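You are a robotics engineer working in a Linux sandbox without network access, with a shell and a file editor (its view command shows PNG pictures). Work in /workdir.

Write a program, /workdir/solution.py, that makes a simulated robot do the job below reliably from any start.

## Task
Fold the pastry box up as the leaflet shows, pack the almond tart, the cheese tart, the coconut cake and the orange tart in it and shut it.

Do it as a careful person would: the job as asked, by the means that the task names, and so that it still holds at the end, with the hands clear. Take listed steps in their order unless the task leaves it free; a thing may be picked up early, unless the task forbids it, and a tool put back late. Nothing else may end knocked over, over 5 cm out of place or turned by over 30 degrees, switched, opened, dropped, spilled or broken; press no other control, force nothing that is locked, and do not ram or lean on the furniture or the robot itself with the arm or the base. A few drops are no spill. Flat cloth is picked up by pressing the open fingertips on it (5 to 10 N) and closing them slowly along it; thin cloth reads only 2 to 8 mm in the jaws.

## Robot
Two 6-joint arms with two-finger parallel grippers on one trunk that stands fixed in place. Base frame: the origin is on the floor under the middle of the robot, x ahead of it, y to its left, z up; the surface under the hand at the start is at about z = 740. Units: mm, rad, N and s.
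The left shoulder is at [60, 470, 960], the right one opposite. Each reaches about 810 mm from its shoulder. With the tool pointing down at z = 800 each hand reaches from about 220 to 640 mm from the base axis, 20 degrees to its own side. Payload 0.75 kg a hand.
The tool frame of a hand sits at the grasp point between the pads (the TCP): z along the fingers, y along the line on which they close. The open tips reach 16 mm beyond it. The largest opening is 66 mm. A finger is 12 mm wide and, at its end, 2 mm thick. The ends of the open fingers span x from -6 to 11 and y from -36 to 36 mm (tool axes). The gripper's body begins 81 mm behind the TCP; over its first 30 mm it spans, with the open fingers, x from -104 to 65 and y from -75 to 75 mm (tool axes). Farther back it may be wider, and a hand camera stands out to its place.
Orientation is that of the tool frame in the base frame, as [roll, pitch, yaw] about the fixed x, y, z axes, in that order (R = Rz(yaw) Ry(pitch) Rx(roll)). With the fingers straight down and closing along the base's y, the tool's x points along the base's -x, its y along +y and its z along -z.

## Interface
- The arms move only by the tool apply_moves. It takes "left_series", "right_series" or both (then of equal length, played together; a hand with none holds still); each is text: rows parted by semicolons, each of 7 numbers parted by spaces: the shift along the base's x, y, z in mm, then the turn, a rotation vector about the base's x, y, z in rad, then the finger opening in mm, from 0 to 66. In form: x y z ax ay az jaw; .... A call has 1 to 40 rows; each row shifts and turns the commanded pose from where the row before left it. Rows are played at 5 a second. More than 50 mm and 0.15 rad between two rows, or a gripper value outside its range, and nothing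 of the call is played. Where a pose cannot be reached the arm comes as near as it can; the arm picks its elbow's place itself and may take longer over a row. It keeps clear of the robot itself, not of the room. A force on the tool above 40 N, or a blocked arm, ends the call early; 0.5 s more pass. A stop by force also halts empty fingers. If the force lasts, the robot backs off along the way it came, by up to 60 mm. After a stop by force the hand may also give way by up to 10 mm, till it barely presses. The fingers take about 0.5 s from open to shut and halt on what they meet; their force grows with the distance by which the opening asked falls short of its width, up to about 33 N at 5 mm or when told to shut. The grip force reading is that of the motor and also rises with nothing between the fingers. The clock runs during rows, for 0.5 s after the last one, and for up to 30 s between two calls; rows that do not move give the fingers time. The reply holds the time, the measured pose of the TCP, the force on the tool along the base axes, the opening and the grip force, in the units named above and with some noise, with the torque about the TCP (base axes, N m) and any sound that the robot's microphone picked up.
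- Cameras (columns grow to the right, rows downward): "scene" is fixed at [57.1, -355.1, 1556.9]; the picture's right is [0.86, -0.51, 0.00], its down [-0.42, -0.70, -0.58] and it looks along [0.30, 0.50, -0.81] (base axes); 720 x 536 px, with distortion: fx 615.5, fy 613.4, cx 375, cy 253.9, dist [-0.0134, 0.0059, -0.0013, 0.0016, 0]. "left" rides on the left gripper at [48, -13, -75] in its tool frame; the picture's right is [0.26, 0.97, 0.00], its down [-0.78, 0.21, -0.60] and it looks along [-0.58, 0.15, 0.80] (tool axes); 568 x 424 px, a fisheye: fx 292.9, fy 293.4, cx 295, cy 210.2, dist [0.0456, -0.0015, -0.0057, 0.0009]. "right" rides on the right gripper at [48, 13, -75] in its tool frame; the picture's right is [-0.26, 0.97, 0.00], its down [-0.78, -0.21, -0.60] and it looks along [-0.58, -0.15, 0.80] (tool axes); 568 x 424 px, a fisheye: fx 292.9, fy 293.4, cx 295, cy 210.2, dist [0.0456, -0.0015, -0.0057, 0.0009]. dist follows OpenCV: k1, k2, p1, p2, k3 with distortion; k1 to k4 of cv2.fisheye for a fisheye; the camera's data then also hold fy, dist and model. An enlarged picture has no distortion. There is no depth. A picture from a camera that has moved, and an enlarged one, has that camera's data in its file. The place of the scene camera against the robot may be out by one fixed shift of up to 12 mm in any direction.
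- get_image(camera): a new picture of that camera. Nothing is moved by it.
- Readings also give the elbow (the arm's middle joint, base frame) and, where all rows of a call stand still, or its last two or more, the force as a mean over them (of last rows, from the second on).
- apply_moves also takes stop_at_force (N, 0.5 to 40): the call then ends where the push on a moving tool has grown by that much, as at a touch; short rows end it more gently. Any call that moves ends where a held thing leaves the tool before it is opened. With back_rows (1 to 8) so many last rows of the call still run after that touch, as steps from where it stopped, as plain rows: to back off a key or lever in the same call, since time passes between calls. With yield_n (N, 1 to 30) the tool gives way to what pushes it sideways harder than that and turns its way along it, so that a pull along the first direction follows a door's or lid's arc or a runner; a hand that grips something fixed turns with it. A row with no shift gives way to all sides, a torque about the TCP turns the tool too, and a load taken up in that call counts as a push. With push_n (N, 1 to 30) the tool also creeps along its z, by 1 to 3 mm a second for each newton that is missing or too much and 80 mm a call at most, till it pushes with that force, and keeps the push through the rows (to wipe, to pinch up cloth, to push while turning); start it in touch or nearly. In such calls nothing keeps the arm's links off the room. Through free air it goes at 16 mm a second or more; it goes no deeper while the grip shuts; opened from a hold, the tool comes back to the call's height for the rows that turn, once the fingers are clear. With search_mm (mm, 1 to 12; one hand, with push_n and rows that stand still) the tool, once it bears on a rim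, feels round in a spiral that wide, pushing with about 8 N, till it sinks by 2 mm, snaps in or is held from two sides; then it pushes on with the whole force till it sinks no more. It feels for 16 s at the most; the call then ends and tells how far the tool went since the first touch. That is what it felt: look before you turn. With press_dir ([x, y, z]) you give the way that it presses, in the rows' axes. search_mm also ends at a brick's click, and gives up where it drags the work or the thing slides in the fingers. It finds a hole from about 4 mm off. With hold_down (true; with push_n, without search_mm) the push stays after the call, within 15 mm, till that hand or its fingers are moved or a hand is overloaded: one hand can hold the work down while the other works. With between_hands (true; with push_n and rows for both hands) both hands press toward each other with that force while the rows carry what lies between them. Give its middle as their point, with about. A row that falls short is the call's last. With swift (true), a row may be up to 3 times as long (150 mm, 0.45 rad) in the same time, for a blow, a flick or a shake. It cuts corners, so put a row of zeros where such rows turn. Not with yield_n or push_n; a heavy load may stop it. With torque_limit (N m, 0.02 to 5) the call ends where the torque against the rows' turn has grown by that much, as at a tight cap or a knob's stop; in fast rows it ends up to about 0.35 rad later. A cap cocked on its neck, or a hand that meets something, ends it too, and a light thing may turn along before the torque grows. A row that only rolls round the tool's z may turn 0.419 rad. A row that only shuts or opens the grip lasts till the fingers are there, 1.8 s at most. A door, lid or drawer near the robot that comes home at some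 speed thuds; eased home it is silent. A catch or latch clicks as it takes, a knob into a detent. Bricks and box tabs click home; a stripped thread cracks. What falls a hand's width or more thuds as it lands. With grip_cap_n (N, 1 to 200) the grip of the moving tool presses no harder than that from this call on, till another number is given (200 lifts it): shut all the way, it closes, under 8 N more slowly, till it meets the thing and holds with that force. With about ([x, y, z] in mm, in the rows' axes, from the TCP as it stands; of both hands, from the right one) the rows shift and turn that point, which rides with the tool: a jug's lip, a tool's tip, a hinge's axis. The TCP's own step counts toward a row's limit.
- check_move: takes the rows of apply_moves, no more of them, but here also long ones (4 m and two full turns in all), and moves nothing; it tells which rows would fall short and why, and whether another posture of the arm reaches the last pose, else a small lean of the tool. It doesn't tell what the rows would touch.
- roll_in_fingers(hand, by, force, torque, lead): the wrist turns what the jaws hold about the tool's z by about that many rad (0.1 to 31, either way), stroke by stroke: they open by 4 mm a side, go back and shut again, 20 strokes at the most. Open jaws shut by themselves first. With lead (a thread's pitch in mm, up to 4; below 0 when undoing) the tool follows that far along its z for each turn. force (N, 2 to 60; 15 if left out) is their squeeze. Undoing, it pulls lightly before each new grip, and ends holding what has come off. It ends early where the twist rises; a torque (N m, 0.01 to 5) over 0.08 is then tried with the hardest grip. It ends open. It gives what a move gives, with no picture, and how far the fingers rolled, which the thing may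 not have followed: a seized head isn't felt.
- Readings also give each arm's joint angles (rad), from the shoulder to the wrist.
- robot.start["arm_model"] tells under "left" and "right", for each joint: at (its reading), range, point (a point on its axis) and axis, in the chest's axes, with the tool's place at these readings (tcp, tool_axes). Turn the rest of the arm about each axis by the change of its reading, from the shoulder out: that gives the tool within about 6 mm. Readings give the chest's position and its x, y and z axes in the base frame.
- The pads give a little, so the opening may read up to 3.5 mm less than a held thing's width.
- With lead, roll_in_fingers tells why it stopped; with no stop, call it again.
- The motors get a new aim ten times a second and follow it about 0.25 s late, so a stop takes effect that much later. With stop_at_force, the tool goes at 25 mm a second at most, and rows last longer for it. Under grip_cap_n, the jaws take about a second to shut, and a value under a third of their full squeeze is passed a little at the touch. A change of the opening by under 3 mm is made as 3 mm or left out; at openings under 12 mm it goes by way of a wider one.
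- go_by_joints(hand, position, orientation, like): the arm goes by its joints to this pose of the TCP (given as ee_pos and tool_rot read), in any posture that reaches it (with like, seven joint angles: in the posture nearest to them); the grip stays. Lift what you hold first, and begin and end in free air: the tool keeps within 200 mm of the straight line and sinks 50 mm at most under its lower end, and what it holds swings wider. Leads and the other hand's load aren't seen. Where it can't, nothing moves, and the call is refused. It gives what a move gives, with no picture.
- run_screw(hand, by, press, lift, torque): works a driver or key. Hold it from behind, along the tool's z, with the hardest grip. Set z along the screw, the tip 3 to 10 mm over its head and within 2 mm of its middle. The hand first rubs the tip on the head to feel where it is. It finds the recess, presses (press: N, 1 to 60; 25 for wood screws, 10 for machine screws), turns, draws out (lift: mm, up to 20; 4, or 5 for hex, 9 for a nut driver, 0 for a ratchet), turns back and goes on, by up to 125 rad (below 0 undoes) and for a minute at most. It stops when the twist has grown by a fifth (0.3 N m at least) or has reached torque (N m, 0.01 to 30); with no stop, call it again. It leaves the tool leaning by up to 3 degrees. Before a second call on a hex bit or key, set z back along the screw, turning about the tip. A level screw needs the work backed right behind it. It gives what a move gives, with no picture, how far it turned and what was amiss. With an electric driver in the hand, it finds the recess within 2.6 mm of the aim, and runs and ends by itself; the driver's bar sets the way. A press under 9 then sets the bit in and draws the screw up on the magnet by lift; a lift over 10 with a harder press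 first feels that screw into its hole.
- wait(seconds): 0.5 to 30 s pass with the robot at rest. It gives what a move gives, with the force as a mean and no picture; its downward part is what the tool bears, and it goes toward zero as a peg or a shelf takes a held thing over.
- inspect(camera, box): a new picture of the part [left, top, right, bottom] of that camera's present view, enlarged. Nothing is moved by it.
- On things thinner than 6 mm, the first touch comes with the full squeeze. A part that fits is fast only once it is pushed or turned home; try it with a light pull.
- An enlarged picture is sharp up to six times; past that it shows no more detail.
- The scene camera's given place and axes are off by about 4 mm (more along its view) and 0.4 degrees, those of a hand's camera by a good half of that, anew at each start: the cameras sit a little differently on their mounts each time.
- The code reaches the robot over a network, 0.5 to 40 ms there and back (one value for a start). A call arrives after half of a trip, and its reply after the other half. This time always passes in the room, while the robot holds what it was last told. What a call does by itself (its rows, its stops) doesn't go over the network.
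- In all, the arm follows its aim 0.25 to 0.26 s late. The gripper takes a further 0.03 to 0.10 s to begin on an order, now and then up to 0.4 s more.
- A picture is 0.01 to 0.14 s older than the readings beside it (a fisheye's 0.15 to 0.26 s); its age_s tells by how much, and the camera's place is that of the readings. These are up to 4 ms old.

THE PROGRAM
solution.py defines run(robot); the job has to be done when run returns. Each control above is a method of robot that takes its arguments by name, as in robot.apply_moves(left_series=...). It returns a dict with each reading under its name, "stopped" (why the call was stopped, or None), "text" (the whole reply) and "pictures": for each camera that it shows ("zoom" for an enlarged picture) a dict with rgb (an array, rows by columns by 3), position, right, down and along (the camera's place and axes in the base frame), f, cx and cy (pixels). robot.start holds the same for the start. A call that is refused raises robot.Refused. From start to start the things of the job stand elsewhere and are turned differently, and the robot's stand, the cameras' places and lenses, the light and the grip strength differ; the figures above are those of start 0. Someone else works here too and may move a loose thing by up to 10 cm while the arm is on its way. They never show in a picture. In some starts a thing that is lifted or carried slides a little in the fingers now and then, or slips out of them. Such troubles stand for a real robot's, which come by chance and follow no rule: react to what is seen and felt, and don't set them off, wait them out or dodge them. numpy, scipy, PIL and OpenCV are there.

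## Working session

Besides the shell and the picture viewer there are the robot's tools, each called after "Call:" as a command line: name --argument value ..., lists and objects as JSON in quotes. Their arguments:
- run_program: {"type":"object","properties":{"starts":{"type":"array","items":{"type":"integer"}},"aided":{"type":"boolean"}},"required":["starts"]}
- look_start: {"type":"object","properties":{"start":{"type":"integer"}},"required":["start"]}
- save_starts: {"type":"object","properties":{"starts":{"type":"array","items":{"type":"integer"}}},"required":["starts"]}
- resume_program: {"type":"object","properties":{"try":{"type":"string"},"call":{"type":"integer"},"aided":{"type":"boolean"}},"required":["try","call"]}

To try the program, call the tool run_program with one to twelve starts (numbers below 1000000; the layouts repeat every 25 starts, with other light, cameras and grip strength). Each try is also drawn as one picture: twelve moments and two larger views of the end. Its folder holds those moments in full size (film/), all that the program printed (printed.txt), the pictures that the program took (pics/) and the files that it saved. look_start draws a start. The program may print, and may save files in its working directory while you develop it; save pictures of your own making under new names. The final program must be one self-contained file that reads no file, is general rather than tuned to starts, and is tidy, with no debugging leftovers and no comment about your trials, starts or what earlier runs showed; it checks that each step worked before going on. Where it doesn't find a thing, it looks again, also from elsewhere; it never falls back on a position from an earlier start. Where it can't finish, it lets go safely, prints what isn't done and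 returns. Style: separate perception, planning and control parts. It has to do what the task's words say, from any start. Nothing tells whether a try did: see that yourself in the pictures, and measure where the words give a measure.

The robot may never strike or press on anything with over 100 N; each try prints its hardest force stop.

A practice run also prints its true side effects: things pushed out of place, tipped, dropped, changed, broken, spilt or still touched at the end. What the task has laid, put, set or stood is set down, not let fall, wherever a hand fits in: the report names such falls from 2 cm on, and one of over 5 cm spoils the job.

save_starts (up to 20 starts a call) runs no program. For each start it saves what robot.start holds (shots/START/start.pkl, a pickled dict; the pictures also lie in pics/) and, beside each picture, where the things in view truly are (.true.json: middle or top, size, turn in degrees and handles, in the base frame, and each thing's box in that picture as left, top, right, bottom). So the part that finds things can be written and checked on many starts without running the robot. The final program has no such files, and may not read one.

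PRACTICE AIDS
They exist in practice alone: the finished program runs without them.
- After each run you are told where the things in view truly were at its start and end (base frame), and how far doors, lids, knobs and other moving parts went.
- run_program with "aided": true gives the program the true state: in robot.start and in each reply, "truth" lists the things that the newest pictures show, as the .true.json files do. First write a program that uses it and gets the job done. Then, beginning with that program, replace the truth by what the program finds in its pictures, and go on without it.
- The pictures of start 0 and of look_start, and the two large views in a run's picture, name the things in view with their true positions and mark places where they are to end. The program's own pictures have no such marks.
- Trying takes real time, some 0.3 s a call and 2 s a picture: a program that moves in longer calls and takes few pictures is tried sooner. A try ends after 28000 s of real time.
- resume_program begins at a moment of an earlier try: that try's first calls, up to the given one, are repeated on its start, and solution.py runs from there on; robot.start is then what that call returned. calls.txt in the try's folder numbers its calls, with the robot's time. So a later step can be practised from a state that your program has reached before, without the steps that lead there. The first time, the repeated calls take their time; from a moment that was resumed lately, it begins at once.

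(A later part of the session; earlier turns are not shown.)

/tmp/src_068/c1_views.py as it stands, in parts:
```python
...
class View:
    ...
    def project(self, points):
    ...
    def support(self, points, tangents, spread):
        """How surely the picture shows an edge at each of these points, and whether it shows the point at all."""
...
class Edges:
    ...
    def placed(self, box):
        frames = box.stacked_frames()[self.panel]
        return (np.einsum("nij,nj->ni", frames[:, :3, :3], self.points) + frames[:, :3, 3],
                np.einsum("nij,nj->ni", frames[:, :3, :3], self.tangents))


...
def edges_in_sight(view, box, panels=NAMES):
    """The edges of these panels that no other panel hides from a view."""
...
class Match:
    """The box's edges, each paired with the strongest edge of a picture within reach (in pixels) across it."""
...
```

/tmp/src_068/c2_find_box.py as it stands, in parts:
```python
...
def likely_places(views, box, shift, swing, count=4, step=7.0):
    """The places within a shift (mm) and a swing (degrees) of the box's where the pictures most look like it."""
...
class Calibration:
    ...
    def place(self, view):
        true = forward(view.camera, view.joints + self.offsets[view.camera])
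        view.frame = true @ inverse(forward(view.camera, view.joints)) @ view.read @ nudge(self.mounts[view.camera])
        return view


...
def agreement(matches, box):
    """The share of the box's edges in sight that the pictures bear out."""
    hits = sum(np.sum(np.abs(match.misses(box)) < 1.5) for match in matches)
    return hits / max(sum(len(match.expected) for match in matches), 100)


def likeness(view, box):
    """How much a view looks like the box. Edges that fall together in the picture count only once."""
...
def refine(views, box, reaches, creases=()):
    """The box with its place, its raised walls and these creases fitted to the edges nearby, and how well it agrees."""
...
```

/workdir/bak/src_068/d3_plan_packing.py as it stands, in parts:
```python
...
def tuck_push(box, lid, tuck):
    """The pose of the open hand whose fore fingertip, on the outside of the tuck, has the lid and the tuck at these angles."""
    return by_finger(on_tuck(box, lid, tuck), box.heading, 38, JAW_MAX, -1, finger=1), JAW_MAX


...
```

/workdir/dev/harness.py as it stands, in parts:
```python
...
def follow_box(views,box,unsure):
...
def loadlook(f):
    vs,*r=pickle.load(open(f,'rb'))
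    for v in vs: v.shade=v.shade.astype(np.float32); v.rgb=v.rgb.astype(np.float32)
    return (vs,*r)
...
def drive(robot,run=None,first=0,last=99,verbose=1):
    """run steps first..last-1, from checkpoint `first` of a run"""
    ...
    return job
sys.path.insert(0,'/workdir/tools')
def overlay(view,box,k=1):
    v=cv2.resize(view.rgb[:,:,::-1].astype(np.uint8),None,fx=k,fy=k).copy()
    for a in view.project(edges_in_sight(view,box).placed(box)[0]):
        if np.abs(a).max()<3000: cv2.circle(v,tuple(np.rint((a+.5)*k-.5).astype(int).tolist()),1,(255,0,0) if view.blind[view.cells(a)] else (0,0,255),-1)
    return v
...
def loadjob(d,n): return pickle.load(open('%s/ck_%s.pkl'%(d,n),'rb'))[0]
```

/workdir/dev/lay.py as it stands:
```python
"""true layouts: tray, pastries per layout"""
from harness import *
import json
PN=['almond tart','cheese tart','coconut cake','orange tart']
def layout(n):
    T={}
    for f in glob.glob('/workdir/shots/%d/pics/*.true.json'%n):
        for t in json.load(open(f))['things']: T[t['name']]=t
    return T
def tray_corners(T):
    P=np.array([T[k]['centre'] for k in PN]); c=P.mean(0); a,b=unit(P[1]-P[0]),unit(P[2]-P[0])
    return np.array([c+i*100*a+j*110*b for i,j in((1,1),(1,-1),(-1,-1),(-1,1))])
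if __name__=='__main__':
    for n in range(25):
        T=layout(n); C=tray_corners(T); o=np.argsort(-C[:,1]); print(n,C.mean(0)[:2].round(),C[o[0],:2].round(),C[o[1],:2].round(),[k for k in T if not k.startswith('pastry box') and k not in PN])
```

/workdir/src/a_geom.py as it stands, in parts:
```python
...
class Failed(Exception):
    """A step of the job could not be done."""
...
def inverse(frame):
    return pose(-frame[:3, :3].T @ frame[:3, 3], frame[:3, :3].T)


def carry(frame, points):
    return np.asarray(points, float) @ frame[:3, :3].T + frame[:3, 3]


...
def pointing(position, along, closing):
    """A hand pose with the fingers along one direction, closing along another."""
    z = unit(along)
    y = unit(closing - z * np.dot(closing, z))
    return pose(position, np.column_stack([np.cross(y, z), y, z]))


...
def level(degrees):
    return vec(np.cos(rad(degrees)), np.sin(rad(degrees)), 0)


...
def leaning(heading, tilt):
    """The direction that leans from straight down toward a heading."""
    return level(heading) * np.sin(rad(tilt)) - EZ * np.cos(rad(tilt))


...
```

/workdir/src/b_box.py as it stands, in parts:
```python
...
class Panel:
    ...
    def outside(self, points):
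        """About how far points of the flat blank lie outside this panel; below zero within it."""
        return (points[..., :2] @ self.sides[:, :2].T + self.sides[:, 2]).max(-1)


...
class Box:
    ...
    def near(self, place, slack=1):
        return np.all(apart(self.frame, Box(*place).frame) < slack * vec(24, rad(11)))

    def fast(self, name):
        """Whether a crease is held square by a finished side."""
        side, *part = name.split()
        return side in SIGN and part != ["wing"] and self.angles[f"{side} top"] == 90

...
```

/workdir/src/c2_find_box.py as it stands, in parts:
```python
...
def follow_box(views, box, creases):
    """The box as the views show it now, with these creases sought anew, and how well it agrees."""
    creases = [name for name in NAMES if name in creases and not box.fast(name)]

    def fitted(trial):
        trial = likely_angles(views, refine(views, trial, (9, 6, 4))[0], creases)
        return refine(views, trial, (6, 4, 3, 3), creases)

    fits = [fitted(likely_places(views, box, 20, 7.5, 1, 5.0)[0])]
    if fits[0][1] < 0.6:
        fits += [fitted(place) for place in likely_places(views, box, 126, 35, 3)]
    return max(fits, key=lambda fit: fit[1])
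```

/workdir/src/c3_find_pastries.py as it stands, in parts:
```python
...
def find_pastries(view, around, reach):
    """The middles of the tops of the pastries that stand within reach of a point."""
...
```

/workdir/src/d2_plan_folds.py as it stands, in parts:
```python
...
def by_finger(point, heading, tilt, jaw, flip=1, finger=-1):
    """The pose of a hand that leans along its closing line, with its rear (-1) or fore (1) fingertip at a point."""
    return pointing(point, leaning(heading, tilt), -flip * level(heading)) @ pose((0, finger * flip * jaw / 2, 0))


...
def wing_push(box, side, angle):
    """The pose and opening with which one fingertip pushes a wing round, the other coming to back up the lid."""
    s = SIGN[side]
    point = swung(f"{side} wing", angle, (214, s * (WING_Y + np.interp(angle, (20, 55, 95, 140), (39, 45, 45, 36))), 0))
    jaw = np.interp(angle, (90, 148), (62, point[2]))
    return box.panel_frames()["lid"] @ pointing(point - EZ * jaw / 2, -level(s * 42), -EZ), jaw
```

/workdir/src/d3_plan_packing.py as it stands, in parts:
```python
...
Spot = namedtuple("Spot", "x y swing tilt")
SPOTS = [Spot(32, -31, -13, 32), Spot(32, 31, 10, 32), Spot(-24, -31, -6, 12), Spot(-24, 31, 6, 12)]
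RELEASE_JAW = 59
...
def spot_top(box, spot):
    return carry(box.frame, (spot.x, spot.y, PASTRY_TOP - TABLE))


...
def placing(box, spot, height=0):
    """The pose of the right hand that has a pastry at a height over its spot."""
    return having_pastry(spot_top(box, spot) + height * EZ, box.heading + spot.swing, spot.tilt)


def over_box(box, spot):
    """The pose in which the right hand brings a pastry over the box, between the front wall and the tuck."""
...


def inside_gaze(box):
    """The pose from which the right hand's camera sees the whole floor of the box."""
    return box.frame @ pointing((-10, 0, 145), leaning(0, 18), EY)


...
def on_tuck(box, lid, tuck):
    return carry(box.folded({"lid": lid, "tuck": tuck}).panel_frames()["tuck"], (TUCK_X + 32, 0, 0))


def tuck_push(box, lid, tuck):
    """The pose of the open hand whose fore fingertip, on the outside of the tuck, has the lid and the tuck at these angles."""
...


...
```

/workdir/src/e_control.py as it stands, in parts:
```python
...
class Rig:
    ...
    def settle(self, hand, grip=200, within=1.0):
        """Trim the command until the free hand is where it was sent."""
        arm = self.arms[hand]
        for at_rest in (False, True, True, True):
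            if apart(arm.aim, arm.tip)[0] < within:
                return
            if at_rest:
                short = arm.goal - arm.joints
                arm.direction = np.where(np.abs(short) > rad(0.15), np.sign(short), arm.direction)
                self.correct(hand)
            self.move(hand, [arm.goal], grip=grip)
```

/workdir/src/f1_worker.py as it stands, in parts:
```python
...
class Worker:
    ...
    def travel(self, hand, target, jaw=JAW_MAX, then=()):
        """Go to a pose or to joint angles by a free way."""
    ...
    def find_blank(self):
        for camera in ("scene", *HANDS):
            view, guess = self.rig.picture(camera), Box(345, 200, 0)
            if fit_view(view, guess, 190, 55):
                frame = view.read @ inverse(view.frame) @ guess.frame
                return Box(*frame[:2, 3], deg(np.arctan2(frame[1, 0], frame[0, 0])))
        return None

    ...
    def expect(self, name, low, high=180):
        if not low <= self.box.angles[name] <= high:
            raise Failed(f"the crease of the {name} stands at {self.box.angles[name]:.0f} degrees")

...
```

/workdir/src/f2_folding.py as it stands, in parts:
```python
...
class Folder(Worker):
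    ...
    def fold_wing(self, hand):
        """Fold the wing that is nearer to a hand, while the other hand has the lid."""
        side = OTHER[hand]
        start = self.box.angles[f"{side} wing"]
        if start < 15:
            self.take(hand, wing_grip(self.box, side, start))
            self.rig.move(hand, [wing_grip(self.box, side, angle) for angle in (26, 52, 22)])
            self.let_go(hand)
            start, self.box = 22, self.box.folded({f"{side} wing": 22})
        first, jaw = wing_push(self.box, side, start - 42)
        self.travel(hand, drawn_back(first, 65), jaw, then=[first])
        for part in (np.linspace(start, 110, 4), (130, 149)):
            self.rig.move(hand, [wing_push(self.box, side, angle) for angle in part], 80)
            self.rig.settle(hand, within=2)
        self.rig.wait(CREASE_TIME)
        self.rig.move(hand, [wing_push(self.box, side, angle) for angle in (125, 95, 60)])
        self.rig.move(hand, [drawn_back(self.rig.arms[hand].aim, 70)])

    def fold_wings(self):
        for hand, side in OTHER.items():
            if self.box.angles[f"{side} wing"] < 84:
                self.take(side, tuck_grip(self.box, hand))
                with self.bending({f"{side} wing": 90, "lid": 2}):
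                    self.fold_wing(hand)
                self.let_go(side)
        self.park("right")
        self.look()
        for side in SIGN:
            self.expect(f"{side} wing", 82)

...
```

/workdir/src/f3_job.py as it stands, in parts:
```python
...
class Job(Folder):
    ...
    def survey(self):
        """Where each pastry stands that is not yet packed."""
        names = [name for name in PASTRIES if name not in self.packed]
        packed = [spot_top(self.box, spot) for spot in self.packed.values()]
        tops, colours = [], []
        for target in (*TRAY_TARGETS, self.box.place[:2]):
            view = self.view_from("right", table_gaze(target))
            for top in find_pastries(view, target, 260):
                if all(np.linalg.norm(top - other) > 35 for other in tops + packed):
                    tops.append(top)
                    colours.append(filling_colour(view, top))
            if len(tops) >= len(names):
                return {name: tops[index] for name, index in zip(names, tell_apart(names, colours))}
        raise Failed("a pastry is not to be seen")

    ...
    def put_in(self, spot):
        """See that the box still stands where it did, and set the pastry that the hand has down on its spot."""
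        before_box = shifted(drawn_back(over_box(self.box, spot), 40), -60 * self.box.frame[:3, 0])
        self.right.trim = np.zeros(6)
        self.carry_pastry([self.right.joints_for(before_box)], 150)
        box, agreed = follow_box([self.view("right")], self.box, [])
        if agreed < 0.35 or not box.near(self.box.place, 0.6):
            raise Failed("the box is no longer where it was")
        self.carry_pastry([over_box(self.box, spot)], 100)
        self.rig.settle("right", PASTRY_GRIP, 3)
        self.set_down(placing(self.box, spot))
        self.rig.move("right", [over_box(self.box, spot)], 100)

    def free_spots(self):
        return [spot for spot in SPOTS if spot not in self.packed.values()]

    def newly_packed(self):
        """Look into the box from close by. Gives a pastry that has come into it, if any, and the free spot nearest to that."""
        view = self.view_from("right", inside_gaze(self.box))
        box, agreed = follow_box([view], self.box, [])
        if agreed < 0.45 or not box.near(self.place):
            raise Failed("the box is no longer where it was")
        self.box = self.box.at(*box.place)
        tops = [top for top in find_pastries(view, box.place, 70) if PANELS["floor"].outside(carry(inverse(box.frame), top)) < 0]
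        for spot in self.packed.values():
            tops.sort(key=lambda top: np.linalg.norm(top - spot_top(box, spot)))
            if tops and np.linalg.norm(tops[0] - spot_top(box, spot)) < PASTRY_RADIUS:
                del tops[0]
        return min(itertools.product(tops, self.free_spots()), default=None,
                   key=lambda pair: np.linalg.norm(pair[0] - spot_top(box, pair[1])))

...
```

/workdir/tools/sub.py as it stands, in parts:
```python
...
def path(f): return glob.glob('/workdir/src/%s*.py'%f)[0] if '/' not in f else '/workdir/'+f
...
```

```bash
cd /workdir && cat > /tmp/ed4.py <<'E'
import sys; sys.path.insert(0,'/workdir/tools'); from sub import *
rep('d3','[Spot(32, -31, -14, 30), Spot(32, 32, 8, 30), Spot(-25, -31, -14, 15), Spot(-25, 32, 8, 15)]','[Spot(32, -31, -13, 32), Spot(32, 31, 10, 32), Spot(-24, -31, -6, 12), Spot(-24, 31, 6, 12)]')
rep('d3','x=-9, tilt=30','x=-9, tilt=32')
rep('d3','''    return by_finger(on_tuck(box, lid, tuck), box.heading, 38, JAW_MAX, -1, finger=1), JAW_MAX''','''    tilt = np.interp(lid, (-15, 15), (50, 38))
    return by_finger(on_tuck(box, lid, tuck), box.heading, tilt, JAW_MAX, -1, finger=1), JAW_MAX''')
E
python3 /tmp/ed4.py; tools/py dev/dry.py 19 15 | cut -c1-140 | tail -22; tools/py dev/dry.py 99 8 5 | cut -c1-140; grep "== ck 1[2-5]" runs/068_start15/printed.txt; cat > solution.py <<'E'
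import sys; sys.path.insert(0,'/workdir/dev')
from harness import *
@guarded
def run(robot):
    job=drive(robot,'068_start15',12)
E
```

```text
   travel l 21 [ 23  24 144 108  51  13]  
   shut l 2 [ 25  27 143 111  51  12] f/back 1 f/lid 9 
   travel r 19 [64 46 54 36 40 41]  
   reach_tuck r 2 [63 44 60 39 37 37] f/tuck -1 
   draw_lid_over r 14 [57 31 94 45 31 19] f/tuck 1 
   draw_lid_over r 10 [61 33 74 29 43 41]  
   draw_lid_over r 3 [58 24 79 29 48 41]  
   travel r 10 [ 85  12 105 -24  39  46]  
   travel r 11 [ 49  17  98  32  51 -72]  
   travel r 17 [64 44 44 14 68 58]  
   reach_tuck r 2 [64 43 48 15 64 57] f/tuck -1 
   tuck_in r 11 [62 38 73 20 46 47] f/tuck -1 
   tuck_in r 2 [62 40 73 21 44 47] f/tuck 2 cube/tuck 2 
   tuck_in r 3 [61 41 75 22 41 44] f/tuck -1 rail/tuck 2 
   press_lid r 8 [61 43 76 15 45 49] rail/tuck -1 
   press_lid r 6 [61 37 73 13 54 52] f/tuck -1 rail/tuck 9 
   let_go l 4 [ 14  17 148  96  52  19] f/back 1 f/lid 9 
   travel l 19 [-10 -22 105   0  85   0]  
   travel r 9 [ 85  12 105 -24  39  46]  
   travel r 11 [ 49  17  98  32  51 -72]  
   travel r 16 [ 15 -10  90   0  90   0]  
t 880.0999999999999
layout 8
   set_down r [ 67  56  57   7  57 -35]  STAND 10
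   set_down r [ 67  56  57   7  57 -35]  STAND 10
layout 5
   press_down r [51 67 46  0 49  0]  NEARLIMIT
   held_down r [51 64 44  0 46  0]  NEARLIMIT
t 883.1000000000003
== ck 12 call 347 t 696.8
== ck 13 call 390 t 793.4
== ck 14 call 411 t 852.6
== ck 15 call 436 t 895.6
```

Call:
resume_program --try "068_start15" --call 347 --aided true

```text
start 15: the program ran to its end; ended at 1156 s after 307 calls; force stops 0; side effects: none; picture: runs/070_start15/film.png
truly, at the start (base frame, mm): pastry box middle [331.0, 312.0, 741.0], turned -93.0 degrees; almond tart middle [394.0, -14.0, 755.0], turned -82.0 degrees; pastry box inside top [335.0, 311.0, 743.0], turned -93.0 degrees; cheese tart middle [305.0, -26.0, 755.0], turned -42.0 degrees; coconut cake middle [408.0, -113.0, 755.0], turned -2.0 degrees; orange tart middle [319.0, -125.0, 755.0], turned 38.0 degrees; pastry box back wall middle [428.0, 307.0, 741.0], turned to -0.0 degrees (shut 90.0, open 0.0); pastry box left outer wall middle [337.0, 435.0, 741.0], turned to 0.0 degrees (shut 90.0, open 0.0); pastry box left back ear middle [432.0, 427.0, 741.0], turned to 0.0 degrees (shut 90.0, open 0.0); pastry box front wall middle [235.0, 316.0, 741.0], turned to 0.0 degrees (shut 90.0, open 0.0); pastry box left wall top middle [338.0, 469.0, 741.0], turned to 0.0 degrees (shut 90.0, open 0.0); small baking tray middle [356.0, -70.0, 745.0], turned -172.0 degrees; pastry box right outer wall middle [326.0, 188.0, 741.0], turned to 0.0 degrees (shut 90.0, open 0.0); pastry box right back ear middle [422.0, 188.0, 741.0], turned to 0.0 degrees (shut 90.0, open 0.0); pastry box lid middle [524.0, 303.0, 741.0], turned to 0.0 degrees (shut 90.0, open 0.0); pastry box left front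 ear middle [241.0, 435.0, 741.0], turned to -0.0 degrees (shut 90.0, open 0.0)
truly, at the end (base frame, mm): pastry box middle [292.0, 116.0, 741.0], turned 4.0 degrees; almond tart middle [329.0, 152.0, 754.0], turned -77.0 degrees; pastry box inside top [292.0, 120.0, 743.0], turned 4.0 degrees; cheese tart middle [264.0, 153.0, 754.0], turned -43.0 degrees; coconut cake middle [323.0, 99.0, 754.0], turned 33.0 degrees; orange tart middle [318.0, -133.0, 755.0], turned 38.0 degrees; pastry box front wall middle [297.0, 50.0, 772.0], turned to 90.7 degrees (shut 90.0, open 0.0); small baking tray middle [356.0, -78.0, 745.0], turned -172.0 degrees; pastry box right wall top middle [382.0, 123.0, 802.0], turned to 93.4 degrees (shut 90.0, open 0.0); pastry box left wall top middle [202.0, 110.0, 802.0], turned to 93.3 degrees (shut 90.0, open 0.0); pastry box right inner wall middle [378.0, 122.0, 772.0], turned to 85.9 degrees (shut 90.0, open 0.0); pastry box right outer wall middle [386.0, 123.0, 772.0], turned to 89.6 degrees (shut 90.0, open 0.0); pastry box left inner wall middle [206.0, 110.0, 772.0], turned to 86.0 degrees (shut 90.0, open 0.0); pastry box right lid wing middle [369.0, 186.0, 873.0], turned to 92.3 degrees (shut 90.0, open 0.0); pastry box left outer wall middle [199.0, 110.0, 772.0], turned to 89.6 degrees (shut 90.0, open 0.0); pastry box tuck flap middle [286.0, 203.0, 948.0], turned to 54.4 degrees (shut 90.0, open 0.0)
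truly, parts that move: pastry box back wall turns from 90 (shut) to 0 (open) degrees: -0 at the start, -0 to 149.2 on the way, 89.5 at the end; pastry box left outer wall turns from 90 (shut) to 0 (open) degrees: 0 at the start, -0.1 to 90.4 on the way, 89.6 at the end; pastry box left back ear turns from 90 (shut) to 0 (open) degrees: 0 at the start, -34 to 149.4 on the way, 89.6 at the end; pastry box front wall turns from 90 (shut) to 0 (open) degrees: 0 at the start, 0 to 149 on the way, 90.7 at the end; pastry box left wall top turns from 90 (shut) to 0 (open) degrees: 0 at the start, 0 to 98.4 on the way, 93.3 at the end; pastry box right outer wall turns from 90 (shut) to 0 (open) degrees: 0 at the start, -1.7 to 90.4 on the way, 89.6 at the end; pastry box right back ear turns from 90 (shut) to 0 (open) degrees: 0 at the start, -32.7 to 141.7 on the way, 89.6 at the end; pastry box lid turns from 90 (shut) to 0 (open) degrees: 0 at the start, -33.3 to 2.9 on the way, -16 at the end
```

```bash
cd /workdir; grep -v "^ *$" runs/070_start15/printed.txt | grep "=\|Trouble\|GAVE\|^##\|NOTE" | sed 's/LF=90 RF=90 LB=90 RB=90 Lo=90 Lt=90(93) Li=90(8.) Ro=90 Rt=90(93) Ri=90(8.)//' | cut -c1-130 | grep -v "^== ck 1[34]" | head -90
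```

```text
## 12 folding the wings
  349 r [70 57 220] e[0 3 -2] F18 j51.1 box=(347,197,742,166,0) F=90.8 B=89.3 LF=89.6 RF=89.6 LB=89.6 RB=89.6 Lo=89.6 Lt=93.3 Li=8
  355 l [57 -110 142] e[0 -2 -1] F11 j2.0 box=(347,199,742,166,0) lid=-1.3 Rw=21.7
  358 l [54 -74 148] e[-2 -5 -2] F11 j54.9 box=(359,192,746,165,4) tuck=2.5 Rw=110.0
  360 l [54 -70 149] e[-2 -1 -0] F8 j55.0 Rw=115.3
  361 l [58 -54 149] e[-0 -2 -0] F11 j19.5 box=(356,195,745,166,3) Rw=154.4
  364 l [63 -104 149] e[2 2 0] F9 j61.7 box=(354,197,745,166,3) Rw=92.8
  366 r [73 103 259] e[1 0 -1] F17 j30.0 box=(354,196,742,166,0) tuck=0.9
  369 l [56 -56 221] e[1 -2 -0] F5 j2.0 lid=1.1
  372 r [58 111 142] e[-2 1 -1] F14 j2.0 box=(351,198,742,166,0)
  373 r [46 109 143] e[-3 1 0] F19 j2.0 lid=2.9 Lw=20.9
  376 r [45 71 144] e[-2 2 -4] F19 j54.6 box=(351,200,742,168,0) Lw=106.8
  378 r [46 69 148] e[-2 0 -0] F8 j54.6 Lw=110.7
  379 r [51 52 150] e[1 1 1] F10 j21.1 Lw=154.3
  380 wait l [55 -57 221] e[-0 -3 -0] F6 j2.0 Lw=148.3
  381 r [54 104 153] e[2 -1 4] F18 j61.9 box=(349,197,742,166,0) Lw=84.1
  383 l [53 -104 257] e[0 -1 -2] F8 j30.0 lid=1.4
  390 LOOK 0.81 [ 356.1  194.1 -194.2] [349. 197. 166.] F=90 B=93(90) lid=-2(1) LF=90 RF=90 LB=90 RB=90 Lo=90 Lt=90(93) Li=90(86) 
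## 13 folding the tuck
  394 r [-67 40 47] e[-4 -27 55] F33 j2.5 box=(349,194,742,167,0)
  399 l [58 -54 222] e[-3 -0 1] F3 j2.0 tuck=-0.7
  400 l [113 -53 180] e[-3 1 2] F13 j2.0 lid=-32.3 tuck=97.5
  401 wait l [114 -53 180] e[-3 1 2] F10 j2.0 box=(348,192,741,167,0)
  402 l [83 -54 208] e[-1 0 0] F1 j2.0 lid=-16.4 tuck=57.0
  412 LOOK 0.82 [ 354.9  193.2 -193. ] [348. 196. 168.] F=90 B=92(89) lid=-19(-16) tuck=56 LF=90 RF=90 LB=90 RB=90 Lo=90 Lt=90(93)
## 14 bringing the box to the tray
  425 l [-33 -91 30] e[1 -1 -0] F5 j37.9 box=(348,196,742,168,0)
  426 l [-33 -91 29] e[1 -1 -1] F8 j8.5 Ri=86.0
  427 l [-47 -82 30] e[1 -1 -1] F12 j8.5 box=(339,203,743,131,0)
  428 l [-49 -77 31] e[1 0 0] F14 j8.5 box=(328,208,743,93,1)
  429 l [-63 -77 31] e[1 -1 -0] F15 j8.5 box=(293,115,745,94,0)
  430 l [-33 -89 93] e[1 1 0] F8 j30.5 box=(292,116,741,94,0) Rt=93.4
  437 LOOK 0.81 [ 298.5  113.8 -266.8] [292. 116.  94.] F=89 B=92(90) lid=-19(-16) tuck=56  Lw=83 Rw=93 0.6s
== ck 15 call 437 t 895.0
## 15 packing the almond tart
  440 LOOK 0.68 [ 298.3  119.  -267.4] [292. 116.  94.] F=89 B=92(90) lid=-19(-16) tuck=56  Lw=83 Rw=93 1.4s
  457 r [-182 -80 105] e[-3 3 -2] F15 j44.7 alm=(380,-62,846,1)
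  458 r [-83 -27 125] e[-0 1 -3] F15 j44.7 alm=(321,34,866,1)
  460 LOOK 0.70 [ 298.4  111.3 -266.4] [292. 116.  94.] F=92(91) B=92(90) lid=-19(-16) tuck=56  Lw=83 Rw=93 1.7s
  461 r [-4 -32 89] e[-2 0 -5] F19 j44.7 alm=(323,113,830,1)
  463 r [-1 -33 96] e[1 -0 2] F12 j44.7 alm=(323,116,837,1)
  464 r [38 -32 41] e[-1 0 0] F26 j44.7 alm=(320,156,782,1)
  465 r [40 -32 16] e[1 1 3] F21 j44.7 alm=(320,157,757,1)
  466 r [41 -33 16] e[1 -1 3] F17 j58.7 alm=(320,157,754,0)
  471 LOOK 0.53 [ 304.5  113.8 -265.6] [292. 116.  94.] F=89(91) B=93(90) lid=-19(-16) tuck=56(54)  Lw=83 Rw=93 1.5s
  473 r [43 -26 38] e[-2 0 -2] F26 j58.7 tuck=54.4
  483 r [39 -37 47] e[0 -5 6] F27 j44.2 alm=(330,151,785,0)
  485 r [39 -34 42] e[0 -1 2] F6 j44.2 alm=(327,151,781,0)
  486 r [40 -31 39] e[1 1 -1] F25 j44.2 alm=(324,151,778,1)
  487 r [41 -31 42] e[2 1 2] F31 j44.2 alm=(325,152,781,0)
  488 r [38 -31 14] e[-1 1 1] F22 j44.2 alm=(324,150,754,0)
== ck 16 call 491 t 955.8
## 16 packing the cheese tart
  494 LOOK 0.56 [ 304.9  118.6 -268.2] [292. 116.  94.] F=89 B=93(90) lid=-19(-16) tuck=56(54)  Lw=83 Rw=93 1.7s
  507 r [-189 -5 105] e[0 0 -2] F15 j44.8 che=(311,-76,845,6)
  508 r [-82 30 127] e[1 2 -0] F15 j44.8 che=(272,30,867,6)
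  510 LOOK 0.72 [ 299.3  115.5 -266.6] [292. 116.  94.] F=91 B=93(90) lid=-19(-16) tuck=56(54)  Lw=83 Rw=93 0.3s
  511 r [-5 32 92] e[-3 -0 -1] F18 j44.8 che=(267,107,833,6)
  513 r [37 32 39] e[-2 -0 -2] F24 j44.8 che=(265,149,780,6)
  516 r [41 32 15] e[2 -0 2] F14 j44.8 che=(265,153,756,6)
  517 r [41 32 16] e[2 -0 3] F2 j58.8 alm=(329,152,754,0) che=(264,153,754,0)
  522 LOOK 0.60 [ 298.6  115.8 -266.8] [292. 116.  94.] F=90 B=95(90) lid=-19(-16) tuck=56(54)  Lw=83 Rw=93 0.4s
== ck 17 call 522 t 992.9
## 17 packing the coconut cake
  525 LOOK 0.55 [ 298.4  120.8 -270.6] [292. 116.  94.] F=90 B=90 lid=-19(-16) tuck=56(54)  Lw=83 Rw=93 1.6s
  537 r [-251 -105 114] e[1 3 -1] F8 j46.8 coc=(392,-134,858,1)
  538 r [-82 -26 128] e[1 3 0] F13 j46.8 coc=(317,34,870,20)
  540 LOOK 0.57 [ 332.9  219.5 -264.7] [292. 116.  94.] F=87(91) B=95(90) lid=-19(-16) tuck=56(54)  Lw=83 Rw=93 1.5s
Trouble in packing the coconut cake: the box is no longer where it was.
  541 r [-241 -119 111] e[-0 -0 1] F14 j46.8 coc=(407,-123,855,2)
  542 r [-242 -119 39] e[-1 -1 0] F6 j46.8 coc=(407,-123,783,2)
  544 r [-241 -118 37] e[-0 0 -2] F6 j46.8 coc=(405,-122,780,1)
  545 r [-242 -119 38] e[-1 -0 -1] F12 j46.8 coc=(406,-124,781,2)
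  546 r [-240 -119 38] e[0 -1 -0] F9 j46.8 coc=(406,-122,782,1)
  547 r [-239 -118 13] e[2 0 2] F5 j46.8 coc=(405,-121,757,1)
  548 r [-240 -117 12] e[1 1 0] F5 j58.8 coc=(405,-121,755,0)
  557 LOOK 0.79 [ 298.9  114.6 -266.6] [292. 116.  94.] F=89(91) B=92(90) lid=-19(-16) tuck=56(54)  Lw=83 Rw=93 0.7s
  560 LOOK 0.63 [ 298.6  120.5 -267.8] [292. 116.  94.] F=89 B=91(90) lid=-19(-16) tuck=56(54)  Lw=83 Rw=93 1.5s
  574 r [-257 -92 112] e[-1 0 -3] F9 j44.0 coc=(392,-133,855,1)
  575 r [-83 -30 125] e[-1 -1 -2] F14 j44.0 coc=(325,35,867,20)
  577 LOOK 0.64 [ 298.9  115.7 -266.2] [292. 116.  94.] F=89(91) B=93(90) lid=-19(-16) tuck=56(54)  Lw=83 Rw=93 1.4s
  578 r [-3 -30 91] e[-1 2 -3] F21 j44.0 coc=(321,115,834,20)
  580 r [-21 -33 35] e[-1 -1 -4] F28 j44.0 coc=(324,98,779,1)
  582 r [-22 -32 38] e[-2 -0 -0] F6 j44.0 coc=(324,97,783,1)
  583 r [-18 -32 41] e[2 -0 3] F37 j44.0 coc=(324,101,785,1)
  584 r [-21 -31 38] e[-1 0 -0] F5 j44.0 coc=(324,98,783,1)
  585 r [-21 -32 12] e[-1 -1 -0] F6 j44.0 coc=(324,99,756,1)
  586 r [-22 -31 7] e[-2 1 -5] F10 j58.9 coc=(323,99,754,0)
  591 LOOK 0.50 [ 301.4  113.1 -264.1] [292. 116.  94.] F=88(91) B=93(90) lid=-19(-16) tuck=56(54)  Lw=83 Rw=93 1.2s
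Trouble in packing the coconut cake: the pastry is not in the box.
```

```bash
cd /workdir; grep "Trouble" runs/070_start15/printed.txt | tail -4; cat > /tmp/ins.py <<'E'
from harness import *
ims=[]
good=loadlook('/workdir/runs/070_start15/look_437.pkl')[3]
for n in (440,471,522,591,540,577):
    vs,box,unsure,b,T=loadlook('/workdir/runs/070_start15/look_%d.pkl'%n); v=vs[0]
    im=overlay(v,good); tops=find_pastries(v,good.place,70)
    for c in tops:
        for q in v.project(c+SPOKES*26): cv2.circle(im,tuple(np.rint(q).astype(int).tolist()),1,(0,255,0),-1)
    print(n,[carry(inverse(good.frame),c)[:2] for c in tops],vec(*refine([v],good,(6,4,3,3))[0].place),'%.2f'%agreement([Match(v,good,3)],good),'%.1f'%likeness(v,good))
    ims.append(cv2.resize(im,None,fx=.9,fy=.9,interpolation=cv2.INTER_AREA))
cv2.imwrite('/tmp/m1.png',np.vstack([np.hstack(ims[i:i+3]) for i in range(0,len(ims),3)]))
E
tools/py /tmp/ins.py
```

```text
Trouble in packing the coconut cake: the pastry is not in the box.
Trouble in packing the coconut cake: the right hand has no room.
Trouble in packing the coconut cake: the right hand has no room.
Trouble in packing the coconut cake: the right hand has no room.
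440 [] [ 298.3  114.3 -266.5] 0.59 29.5
471 [array([ 37.9, -29.4])] [ 298.4  114.2 -266.4] 0.59 28.7
522 [array([37.2, 25.7]), array([ 32.3, -37.6])] [ 298.5  115.4 -266.5] 0.57 28.8
591 [array([37. , 25.7]), array([ 32.1, -37.7])] [ 298.5  115.2 -266.5] 0.57 28.9
540 [array([34.9, 25.6])] [ 298.8  113.1 -266.3] 0.52 25.5
577 [array([35.2, 25.1])] [ 298.9  112.8 -266.4] 0.55 23.8
```

View /tmp/m1.png

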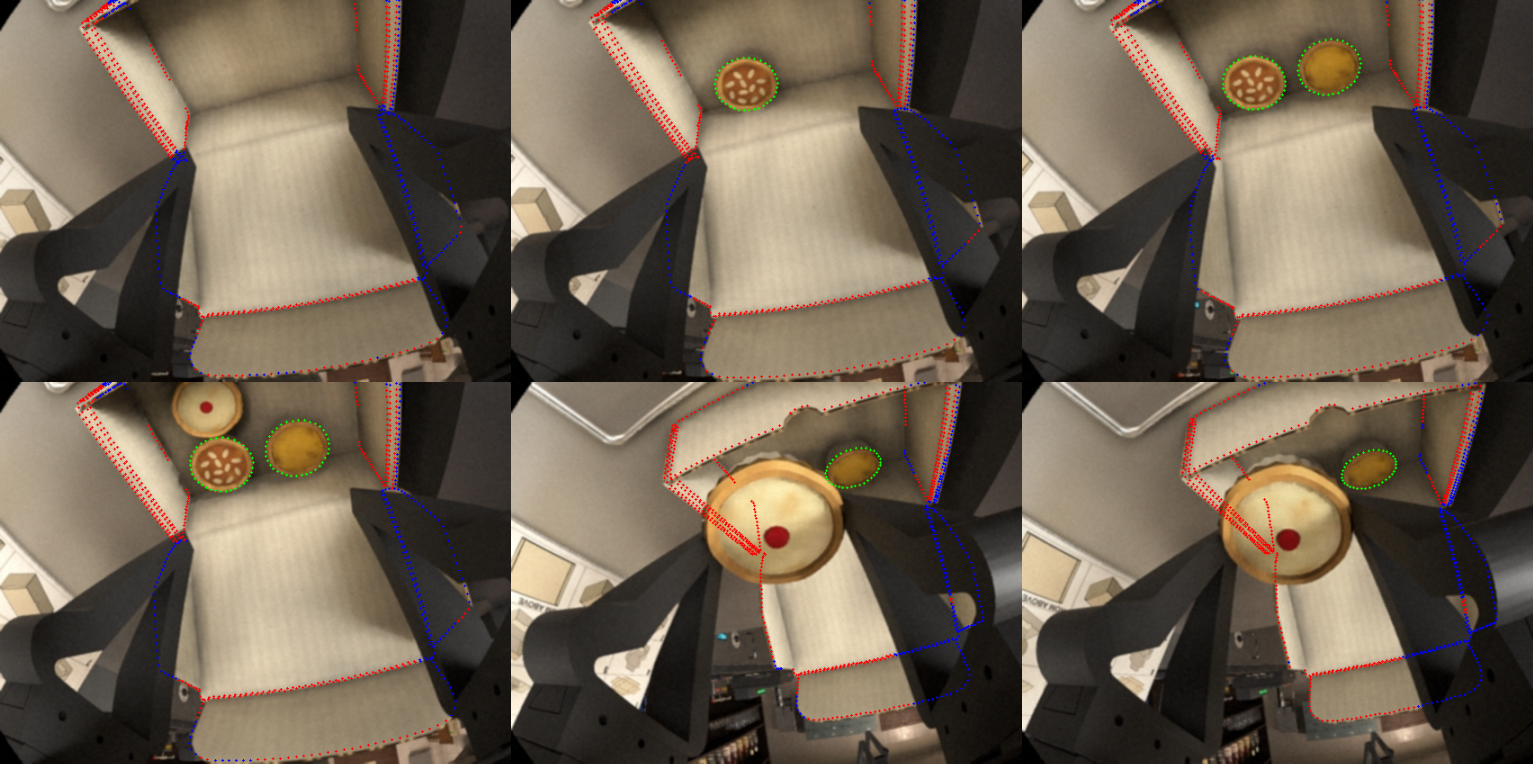

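```bash
cd /workdir && cat > /tmp/ag.py <<'E'
from harness import *
np.set_printoptions(precision=2)
rng=np.random.default_rng(0)
for d in ('070_start15','068_start7','068_start23','068_start2','068_start20'):
    good=loadjob('/workdir/runs/'+d,15).box
    for f in sorted(glob.glob('/workdir/runs/%s/look_[45]*.pkl'%d))[:9]:
        vs,box,unsure,b,T=loadlook(f)
        if len(vs)!=1: continue
        v=vs[0]; out=[]
        for r in (0,5,10,20,40,80):
            res=[]
            for a in range(0,360,60) if r else (0,):
                t=good.at(*(vec(*good.place[:2])+r*level(a+good.heading)[:2]),good.heading); fit,ag=refine([v],t,(4,3,3)); res.append(ag)
            out.append(max(res))
        fit=refine([v],good,(4,3,3))[0]
        print(f[14:],np.array(out),vec(*fit.place)-good.place)
E
tools/py /tmp/ag.py
```

```text
070_start15/look_440.pkl [0.64 0.67 0.65 0.54 0.47 0.36] [-0.17  0.6   0.27]
070_start15/look_460.pkl [0.67 0.67 0.63 0.56 0.48 0.5 ] [-0.15  0.67  0.33]
070_start15/look_471.pkl [0.61 0.67 0.62 0.57 0.51 0.37] [-0.12  0.49  0.32]
070_start15/look_494.pkl [0.63 0.64 0.62 0.57 0.48 0.34] [-0.26  1.26  0.26]
070_start15/look_510.pkl [0.72 0.7  0.63 0.59 0.53 0.53] [ 0.4  -0.93 -0.07]
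070_start15/look_522.pkl [0.63 0.68 0.6  0.57 0.53 0.4 ] [-0.09  1.74  0.17]
070_start15/look_525.pkl [0.61 0.67 0.64 0.58 0.48 0.37] [-0.07  1.55  0.26]
068_start7/look_464.pkl [0.69 0.67 0.62 0.51 0.48 0.42] [-0.49 -0.3  -0.43]
068_start7/look_490.pkl [0.45 0.54 0.49 0.44 0.4  0.42] [-0.41  1.74  0.37]
068_start7/look_514.pkl [0.55 0.72 0.7  0.54 0.47 0.45] [-0.36  0.81  0.6 ]
068_start7/look_542.pkl [0.61 0.61 0.57 0.51 0.52 0.4 ] [ 0.01  1.95 -0.19]
068_start23/look_475.pkl [0.72 0.65 0.6  0.57 0.46 0.52] [-0.07 -0.53 -0.27]
068_start23/look_501.pkl [0.51 0.6  0.54 0.46 0.4  0.45] [-0.68  0.07  0.08]
068_start23/look_526.pkl [0.63 0.69 0.63 0.64 0.46 0.52] [-0.5   0.79 -0.41]
068_start23/look_553.pkl [0.61 0.63 0.58 0.48 0.43 0.47] [-0.71  1.39  0.38]
068_start2/look_458.pkl [0.63 0.59 0.5  0.54 0.5  0.44] [ 0.57  0.14 -0.29]
068_start20/look_446.pkl [0.69 0.66 0.62 0.62 0.57 0.5 ] [ 0.5   0.14 -0.13]
```

```bash
cd /workdir && cat > /tmp/ag.py <<'E'
from harness import *
np.set_printoptions(precision=2)
for d in ('070_start15','068_start7','068_start23','068_start2','068_start20'):
    good=loadjob('/workdir/runs/'+d,15).box
    for f in sorted(glob.glob('/workdir/runs/%s/look_[45]*.pkl'%d))[:14]:
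        vs,box,unsure,b,T=loadlook(f)
        if len(vs)!=1: continue
        v=vs[0]; out=[]
        def sc(b):
            s,sh=v.support(*edges_in_sight(v,b).placed(b),3); return s.sum()/max(sh.sum(),100)
        for r in (0,5,10,20,40,80):
            out.append(max(sc(good.at(*(vec(*good.place[:2])+r*level(a+good.heading)[:2]),good.heading)) for a in range(0,360,30)))
        print(f[14:],np.array(out),vec(*likely_places([v],good,105,0,1,5.)[0].place)-good.place)
E
tools/py /tmp/ag.py
```

```text
070_start15/look_440.pkl [0.38 0.36 0.34 0.29 0.19 0.1 ] [5. 5. 0.]
070_start15/look_460.pkl [0.24 0.23 0.18 0.14 0.13 0.13] [0. 0. 0.]
070_start15/look_471.pkl [0.35 0.34 0.31 0.27 0.18 0.08] [0. 0. 0.]
070_start15/look_494.pkl [0.36 0.37 0.34 0.29 0.18 0.09] [5. 5. 0.]
070_start15/look_510.pkl [0.34 0.32 0.26 0.22 0.2  0.2 ] [5. 0. 0.]
070_start15/look_522.pkl [0.35 0.35 0.32 0.27 0.18 0.09] [0. 0. 0.]
070_start15/look_525.pkl [0.35 0.35 0.34 0.29 0.18 0.12] [5. 5. 0.]
070_start15/look_540.pkl [0.27 0.26 0.2  0.16 0.15 0.16] [5. 0. 0.]
070_start15/look_560.pkl [0.35 0.36 0.34 0.29 0.18 0.11] [5. 5. 0.]
070_start15/look_577.pkl [0.25 0.25 0.2  0.15 0.12 0.16] [5. 0. 0.]
070_start15/look_591.pkl [0.35 0.36 0.33 0.28 0.18 0.15] [0. 0. 0.]
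068_start7/look_464.pkl [0.4  0.39 0.33 0.28 0.22 0.17] [0. 0. 0.]
068_start7/look_490.pkl [0.23 0.27 0.25 0.19 0.15 0.12] [0. 5. 0.]
068_start7/look_514.pkl [0.31 0.35 0.33 0.25 0.21 0.2 ] [0. 5. 0.]
068_start7/look_542.pkl [0.29 0.32 0.3  0.23 0.15 0.16] [0. 5. 0.]
068_start23/look_475.pkl [0.44 0.43 0.33 0.28 0.24 0.17] [0. 0. 0.]
068_start23/look_501.pkl [0.35 0.34 0.28 0.21 0.21 0.16] [0. 0. 0.]
068_start23/look_526.pkl [0.4  0.42 0.39 0.34 0.28 0.22] [0. 5. 0.]
068_start23/look_553.pkl [0.35 0.36 0.31 0.28 0.23 0.19] [0. 5. 0.]
068_start2/look_458.pkl [0.33 0.33 0.28 0.24 0.16 0.16] [0. 0. 0.]
068_start20/look_446.pkl [0.34 0.33 0.27 0.22 0.2  0.17] [0. 0. 0.]
```

```bash
cd /workdir && cat > /tmp/ed5.py <<'E'
import sys; sys.path.insert(0,'/workdir/tools'); from sub import *
fn('c2','''
def stands_still(view, box):
    """Whether a view shows the box about where it was, rather than elsewhere."""
    return likely_places([view], box, 105, 0, 1, 5.0)[0].near(box.place, 0.6)
''',before='fit_view')
rep('c2','return max(fits, key=lambda fit: fit[1])','return max(fits, key=lambda fit: sum(likeness(view, fit[0]) for view in views))')
rep('b_','''    def fast(self, name):''','''    def holds(self, point):
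        return PANELS["floor"].outside(carry(inverse(self.frame), point)) < 0

    def fast(self, name):''')
rep('e_','''                arm.direction = np.where(np.abs(short) > rad(0.15), np.sign(short), arm.direction)
''','''                arm.direction = np.clip(arm.direction + np.clip(short / rad(0.4), -1, 1), -1, 1)
''')
rep('d3','return placing(box, spot._replace(x=-9, tilt=32), 80)','return placing(box, spot._replace(x=-11, tilt=max(spot.tilt, 24)), 80)')
rep('d3','pointing((-10, 0, 145), leaning(0, 18), EY)','pointing((-35, 0, 153), leaning(0, 10), EY)')
rep('d2','jaw = np.interp(angle, (90, 148), (62, point[2]))','jaw = np.interp(angle, (90, 152), (62, point[2]))')
rep('f2','(130, 149))','(132, 153))')
rep('f2','if self.box.angles[f"{side} wing"] < 84:','if self.box.angles[f"{side} wing"] < 85:')
rep('f2','self.expect(f"{side} wing", 82)','self.expect(f"{side} wing", 85)')
rep('f3','''        packed = [spot_top(self.box, spot) for spot in self.packed.values()]
''','')
rep('f3','if all(np.linalg.norm(top - other) > 35 for other in tops + packed):','if not self.box.holds(top) and all(np.linalg.norm(top - other) > 35 for other in tops):')
rep('f3','''        box, agreed = follow_box([self.view("right")], self.box, [])
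        if agreed < 0.35 or not box.near(self.box.place, 0.6):
            raise Failed("the box is no longer where it was")
''','''        self.view_box()
''')
rep('f3','"""See that the box still stands where it did, and set the pastry that the hand has down on its spot."""','"""Set the pastry that the hand has down on its spot."""')
fn('f3','''
    def view_box(self):
        view = self.view("right")
        if not stands_still(view, self.box):
            raise Failed("the box is no longer where it was")
        return view
''',before='put_in')
fn('f3','''
    def newly_packed(self):
        """Look into the box. Gives a pastry that has come into it, if any, and the free spot nearest to that."""
        def off(pair):
            return np.linalg.norm(pair[0] - spot_top(self.box, pair[1]))

        self.travel("right", inside_gaze(self.box))
        tops = [top for top in find_pastries(self.view_box(), self.box.place, 70)
                if self.box.holds(top) and all(off((top, spot)) > PASTRY_RADIUS for spot in self.packed.values())]
        return min(itertools.product(tops, self.free_spots()), default=None, key=off)
''')
rep('dev/dry.py',"H.note=","H.stands_still=lambda *a:True\nH.note=")
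E
python3 /tmp/ed5.py; tools/py dev/dry.py 17 15 | cut -c1-140 | sed -n '/## 17/,/## 18/p;/FAILED/p'; cat > solution.py <<'E'
import sys; sys.path.insert(0,'/workdir/dev')
from harness import *
@guarded
def run(robot):
    job=drive(robot,'070_start15',15)
E
```

```text
## 17 packing the coconut cake t=767
   travel r 1 [ 65  50  40   5  81 -28]  
   travel r 9 [ 45   7  81   1 100   6]  
   travel r 7 [46 28 95  0 45  0]  
   grasp r 3 [46 35 94  0 39  0]  
   grasp r 3 [46 38 92  0 37  0]  
   carry_pastry r 4 [46 38 92  0 37  0]  
   carry_pastry r 7 [46 25 93  0 50  0]  
   carry_pastry r 7 [ 58  34  77  15  49 -37]  
   carry_pastry r 5 [ 62  51  53  12  55 -30]  
   carry_pastry r 4 [ 63  62  38   5  68 -25]  
   set_down r 3 [ 63  65  39   5  65 -26] f/front 5 f/floor 7 
   set_down r 4 [ 63  65  39   5  65 -26] f/front 4 f/right inner 4 f/right top 4 f/floor 7 f/right front ear 9 
   set_down r 2 [ 63  62  38   5  68 -25] f/right top 9 f/right inner 9 
   put_in r 3 [ 62  51  53  12  55 -30]  
   travel r 3 [ 65  50  40   5  81 -28]  
## 18 packing the orange tart t=790
```

Call:
resume_program --try "070_start15" --call 437 --aided true

```text
start 15: the program ran to its end; ended at 1181 s after 205 calls; force stops 0; side effects: none; picture: runs/071_start15/film.png
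truly, at the start (base frame, mm): pastry box middle [331.0, 312.0, 741.0], turned -93.0 degrees; almond tart middle [394.0, -14.0, 755.0], turned -82.0 degrees; pastry box inside top [335.0, 311.0, 743.0], turned -93.0 degrees; cheese tart middle [305.0, -26.0, 755.0], turned -42.0 degrees; coconut cake middle [408.0, -113.0, 755.0], turned -2.0 degrees; orange tart middle [319.0, -125.0, 755.0], turned 38.0 degrees; pastry box back wall middle [428.0, 307.0, 741.0], turned to -0.0 degrees (shut 90.0, open 0.0); pastry box left outer wall middle [337.0, 435.0, 741.0], turned to 0.0 degrees (shut 90.0, open 0.0); pastry box left back ear middle [432.0, 427.0, 741.0], turned to 0.0 degrees (shut 90.0, open 0.0); pastry box front wall middle [235.0, 316.0, 741.0], turned to 0.0 degrees (shut 90.0, open 0.0); pastry box left wall top middle [338.0, 469.0, 741.0], turned to 0.0 degrees (shut 90.0, open 0.0); small baking tray middle [356.0, -70.0, 745.0], turned -172.0 degrees; pastry box right outer wall middle [326.0, 188.0, 741.0], turned to 0.0 degrees (shut 90.0, open 0.0); pastry box right back ear middle [422.0, 188.0, 741.0], turned to 0.0 degrees (shut 90.0, open 0.0); pastry box lid middle [524.0, 303.0, 741.0], turned to 0.0 degrees (shut 90.0, open 0.0); pastry box left front ear middle [241.0, 435.0, 741.0], turned to -0.0 degrees (shut 90.0, open 0.0)
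truly, at the end (base frame, mm): pastry box middle [297.0, 109.0, 741.0], turned 5.0 degrees; almond tart middle [328.0, 145.0, 754.0], turned -76.0 degrees; pastry box inside top [297.0, 113.0, 743.0], turned 5.0 degrees; cheese tart middle [263.0, 141.0, 754.0], turned -39.0 degrees; orange tart middle [265.0, 82.0, 754.0], turned 87.0 degrees; red staff t-shirt middle [388.0, -337.0, 784.0], its own corners (two of the hem, then the upper outer ends) [[379.0, -243.0, 744.0], [407.0, -347.0, 742.0], [258.0, -256.0, 752.0], [447.0, -267.0, 741.0]], the middle of its top edge [355.0, -448.0, 745.0], 12% lying open
truly, parts that move: pastry box back wall turns from 90 (shut) to 0 (open) degrees: -0 at the start, -0 to 91.3 on the way, 91 at the end; pastry box left outer wall turns from 90 (shut) to 0 (open) degrees: 0 at the start, 0 to 89.6 on the way, 89.6 at the end; pastry box left back ear turns from 90 (shut) to 0 (open) degrees: 0 at the start, 0 to 0 on the way, 0 at the end; pastry box front wall turns from 90 (shut) to 0 (open) degrees: 0 at the start, 0 to 91.3 on the way, 89.3 at the end; pastry box left wall top turns from 90 (shut) to 0 (open) degrees: 0 at the start, 0 to 93.3 on the way, 93.3 at the end; pastry box right outer wall turns from 90 (shut) to 0 (open) degrees: 0 at the start, 0 to 89.7 on the way, 89.6 at the end; pastry box right back ear turns from 90 (shut) to 0 (open) degrees: 0 at the start, 0 to 0 on the way, 0 at the end; pastry box lid turns from 90 (shut) to 0 (open) degrees: 0 at the start, -33.3 to 91.5 on the way, 91 at the end
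```

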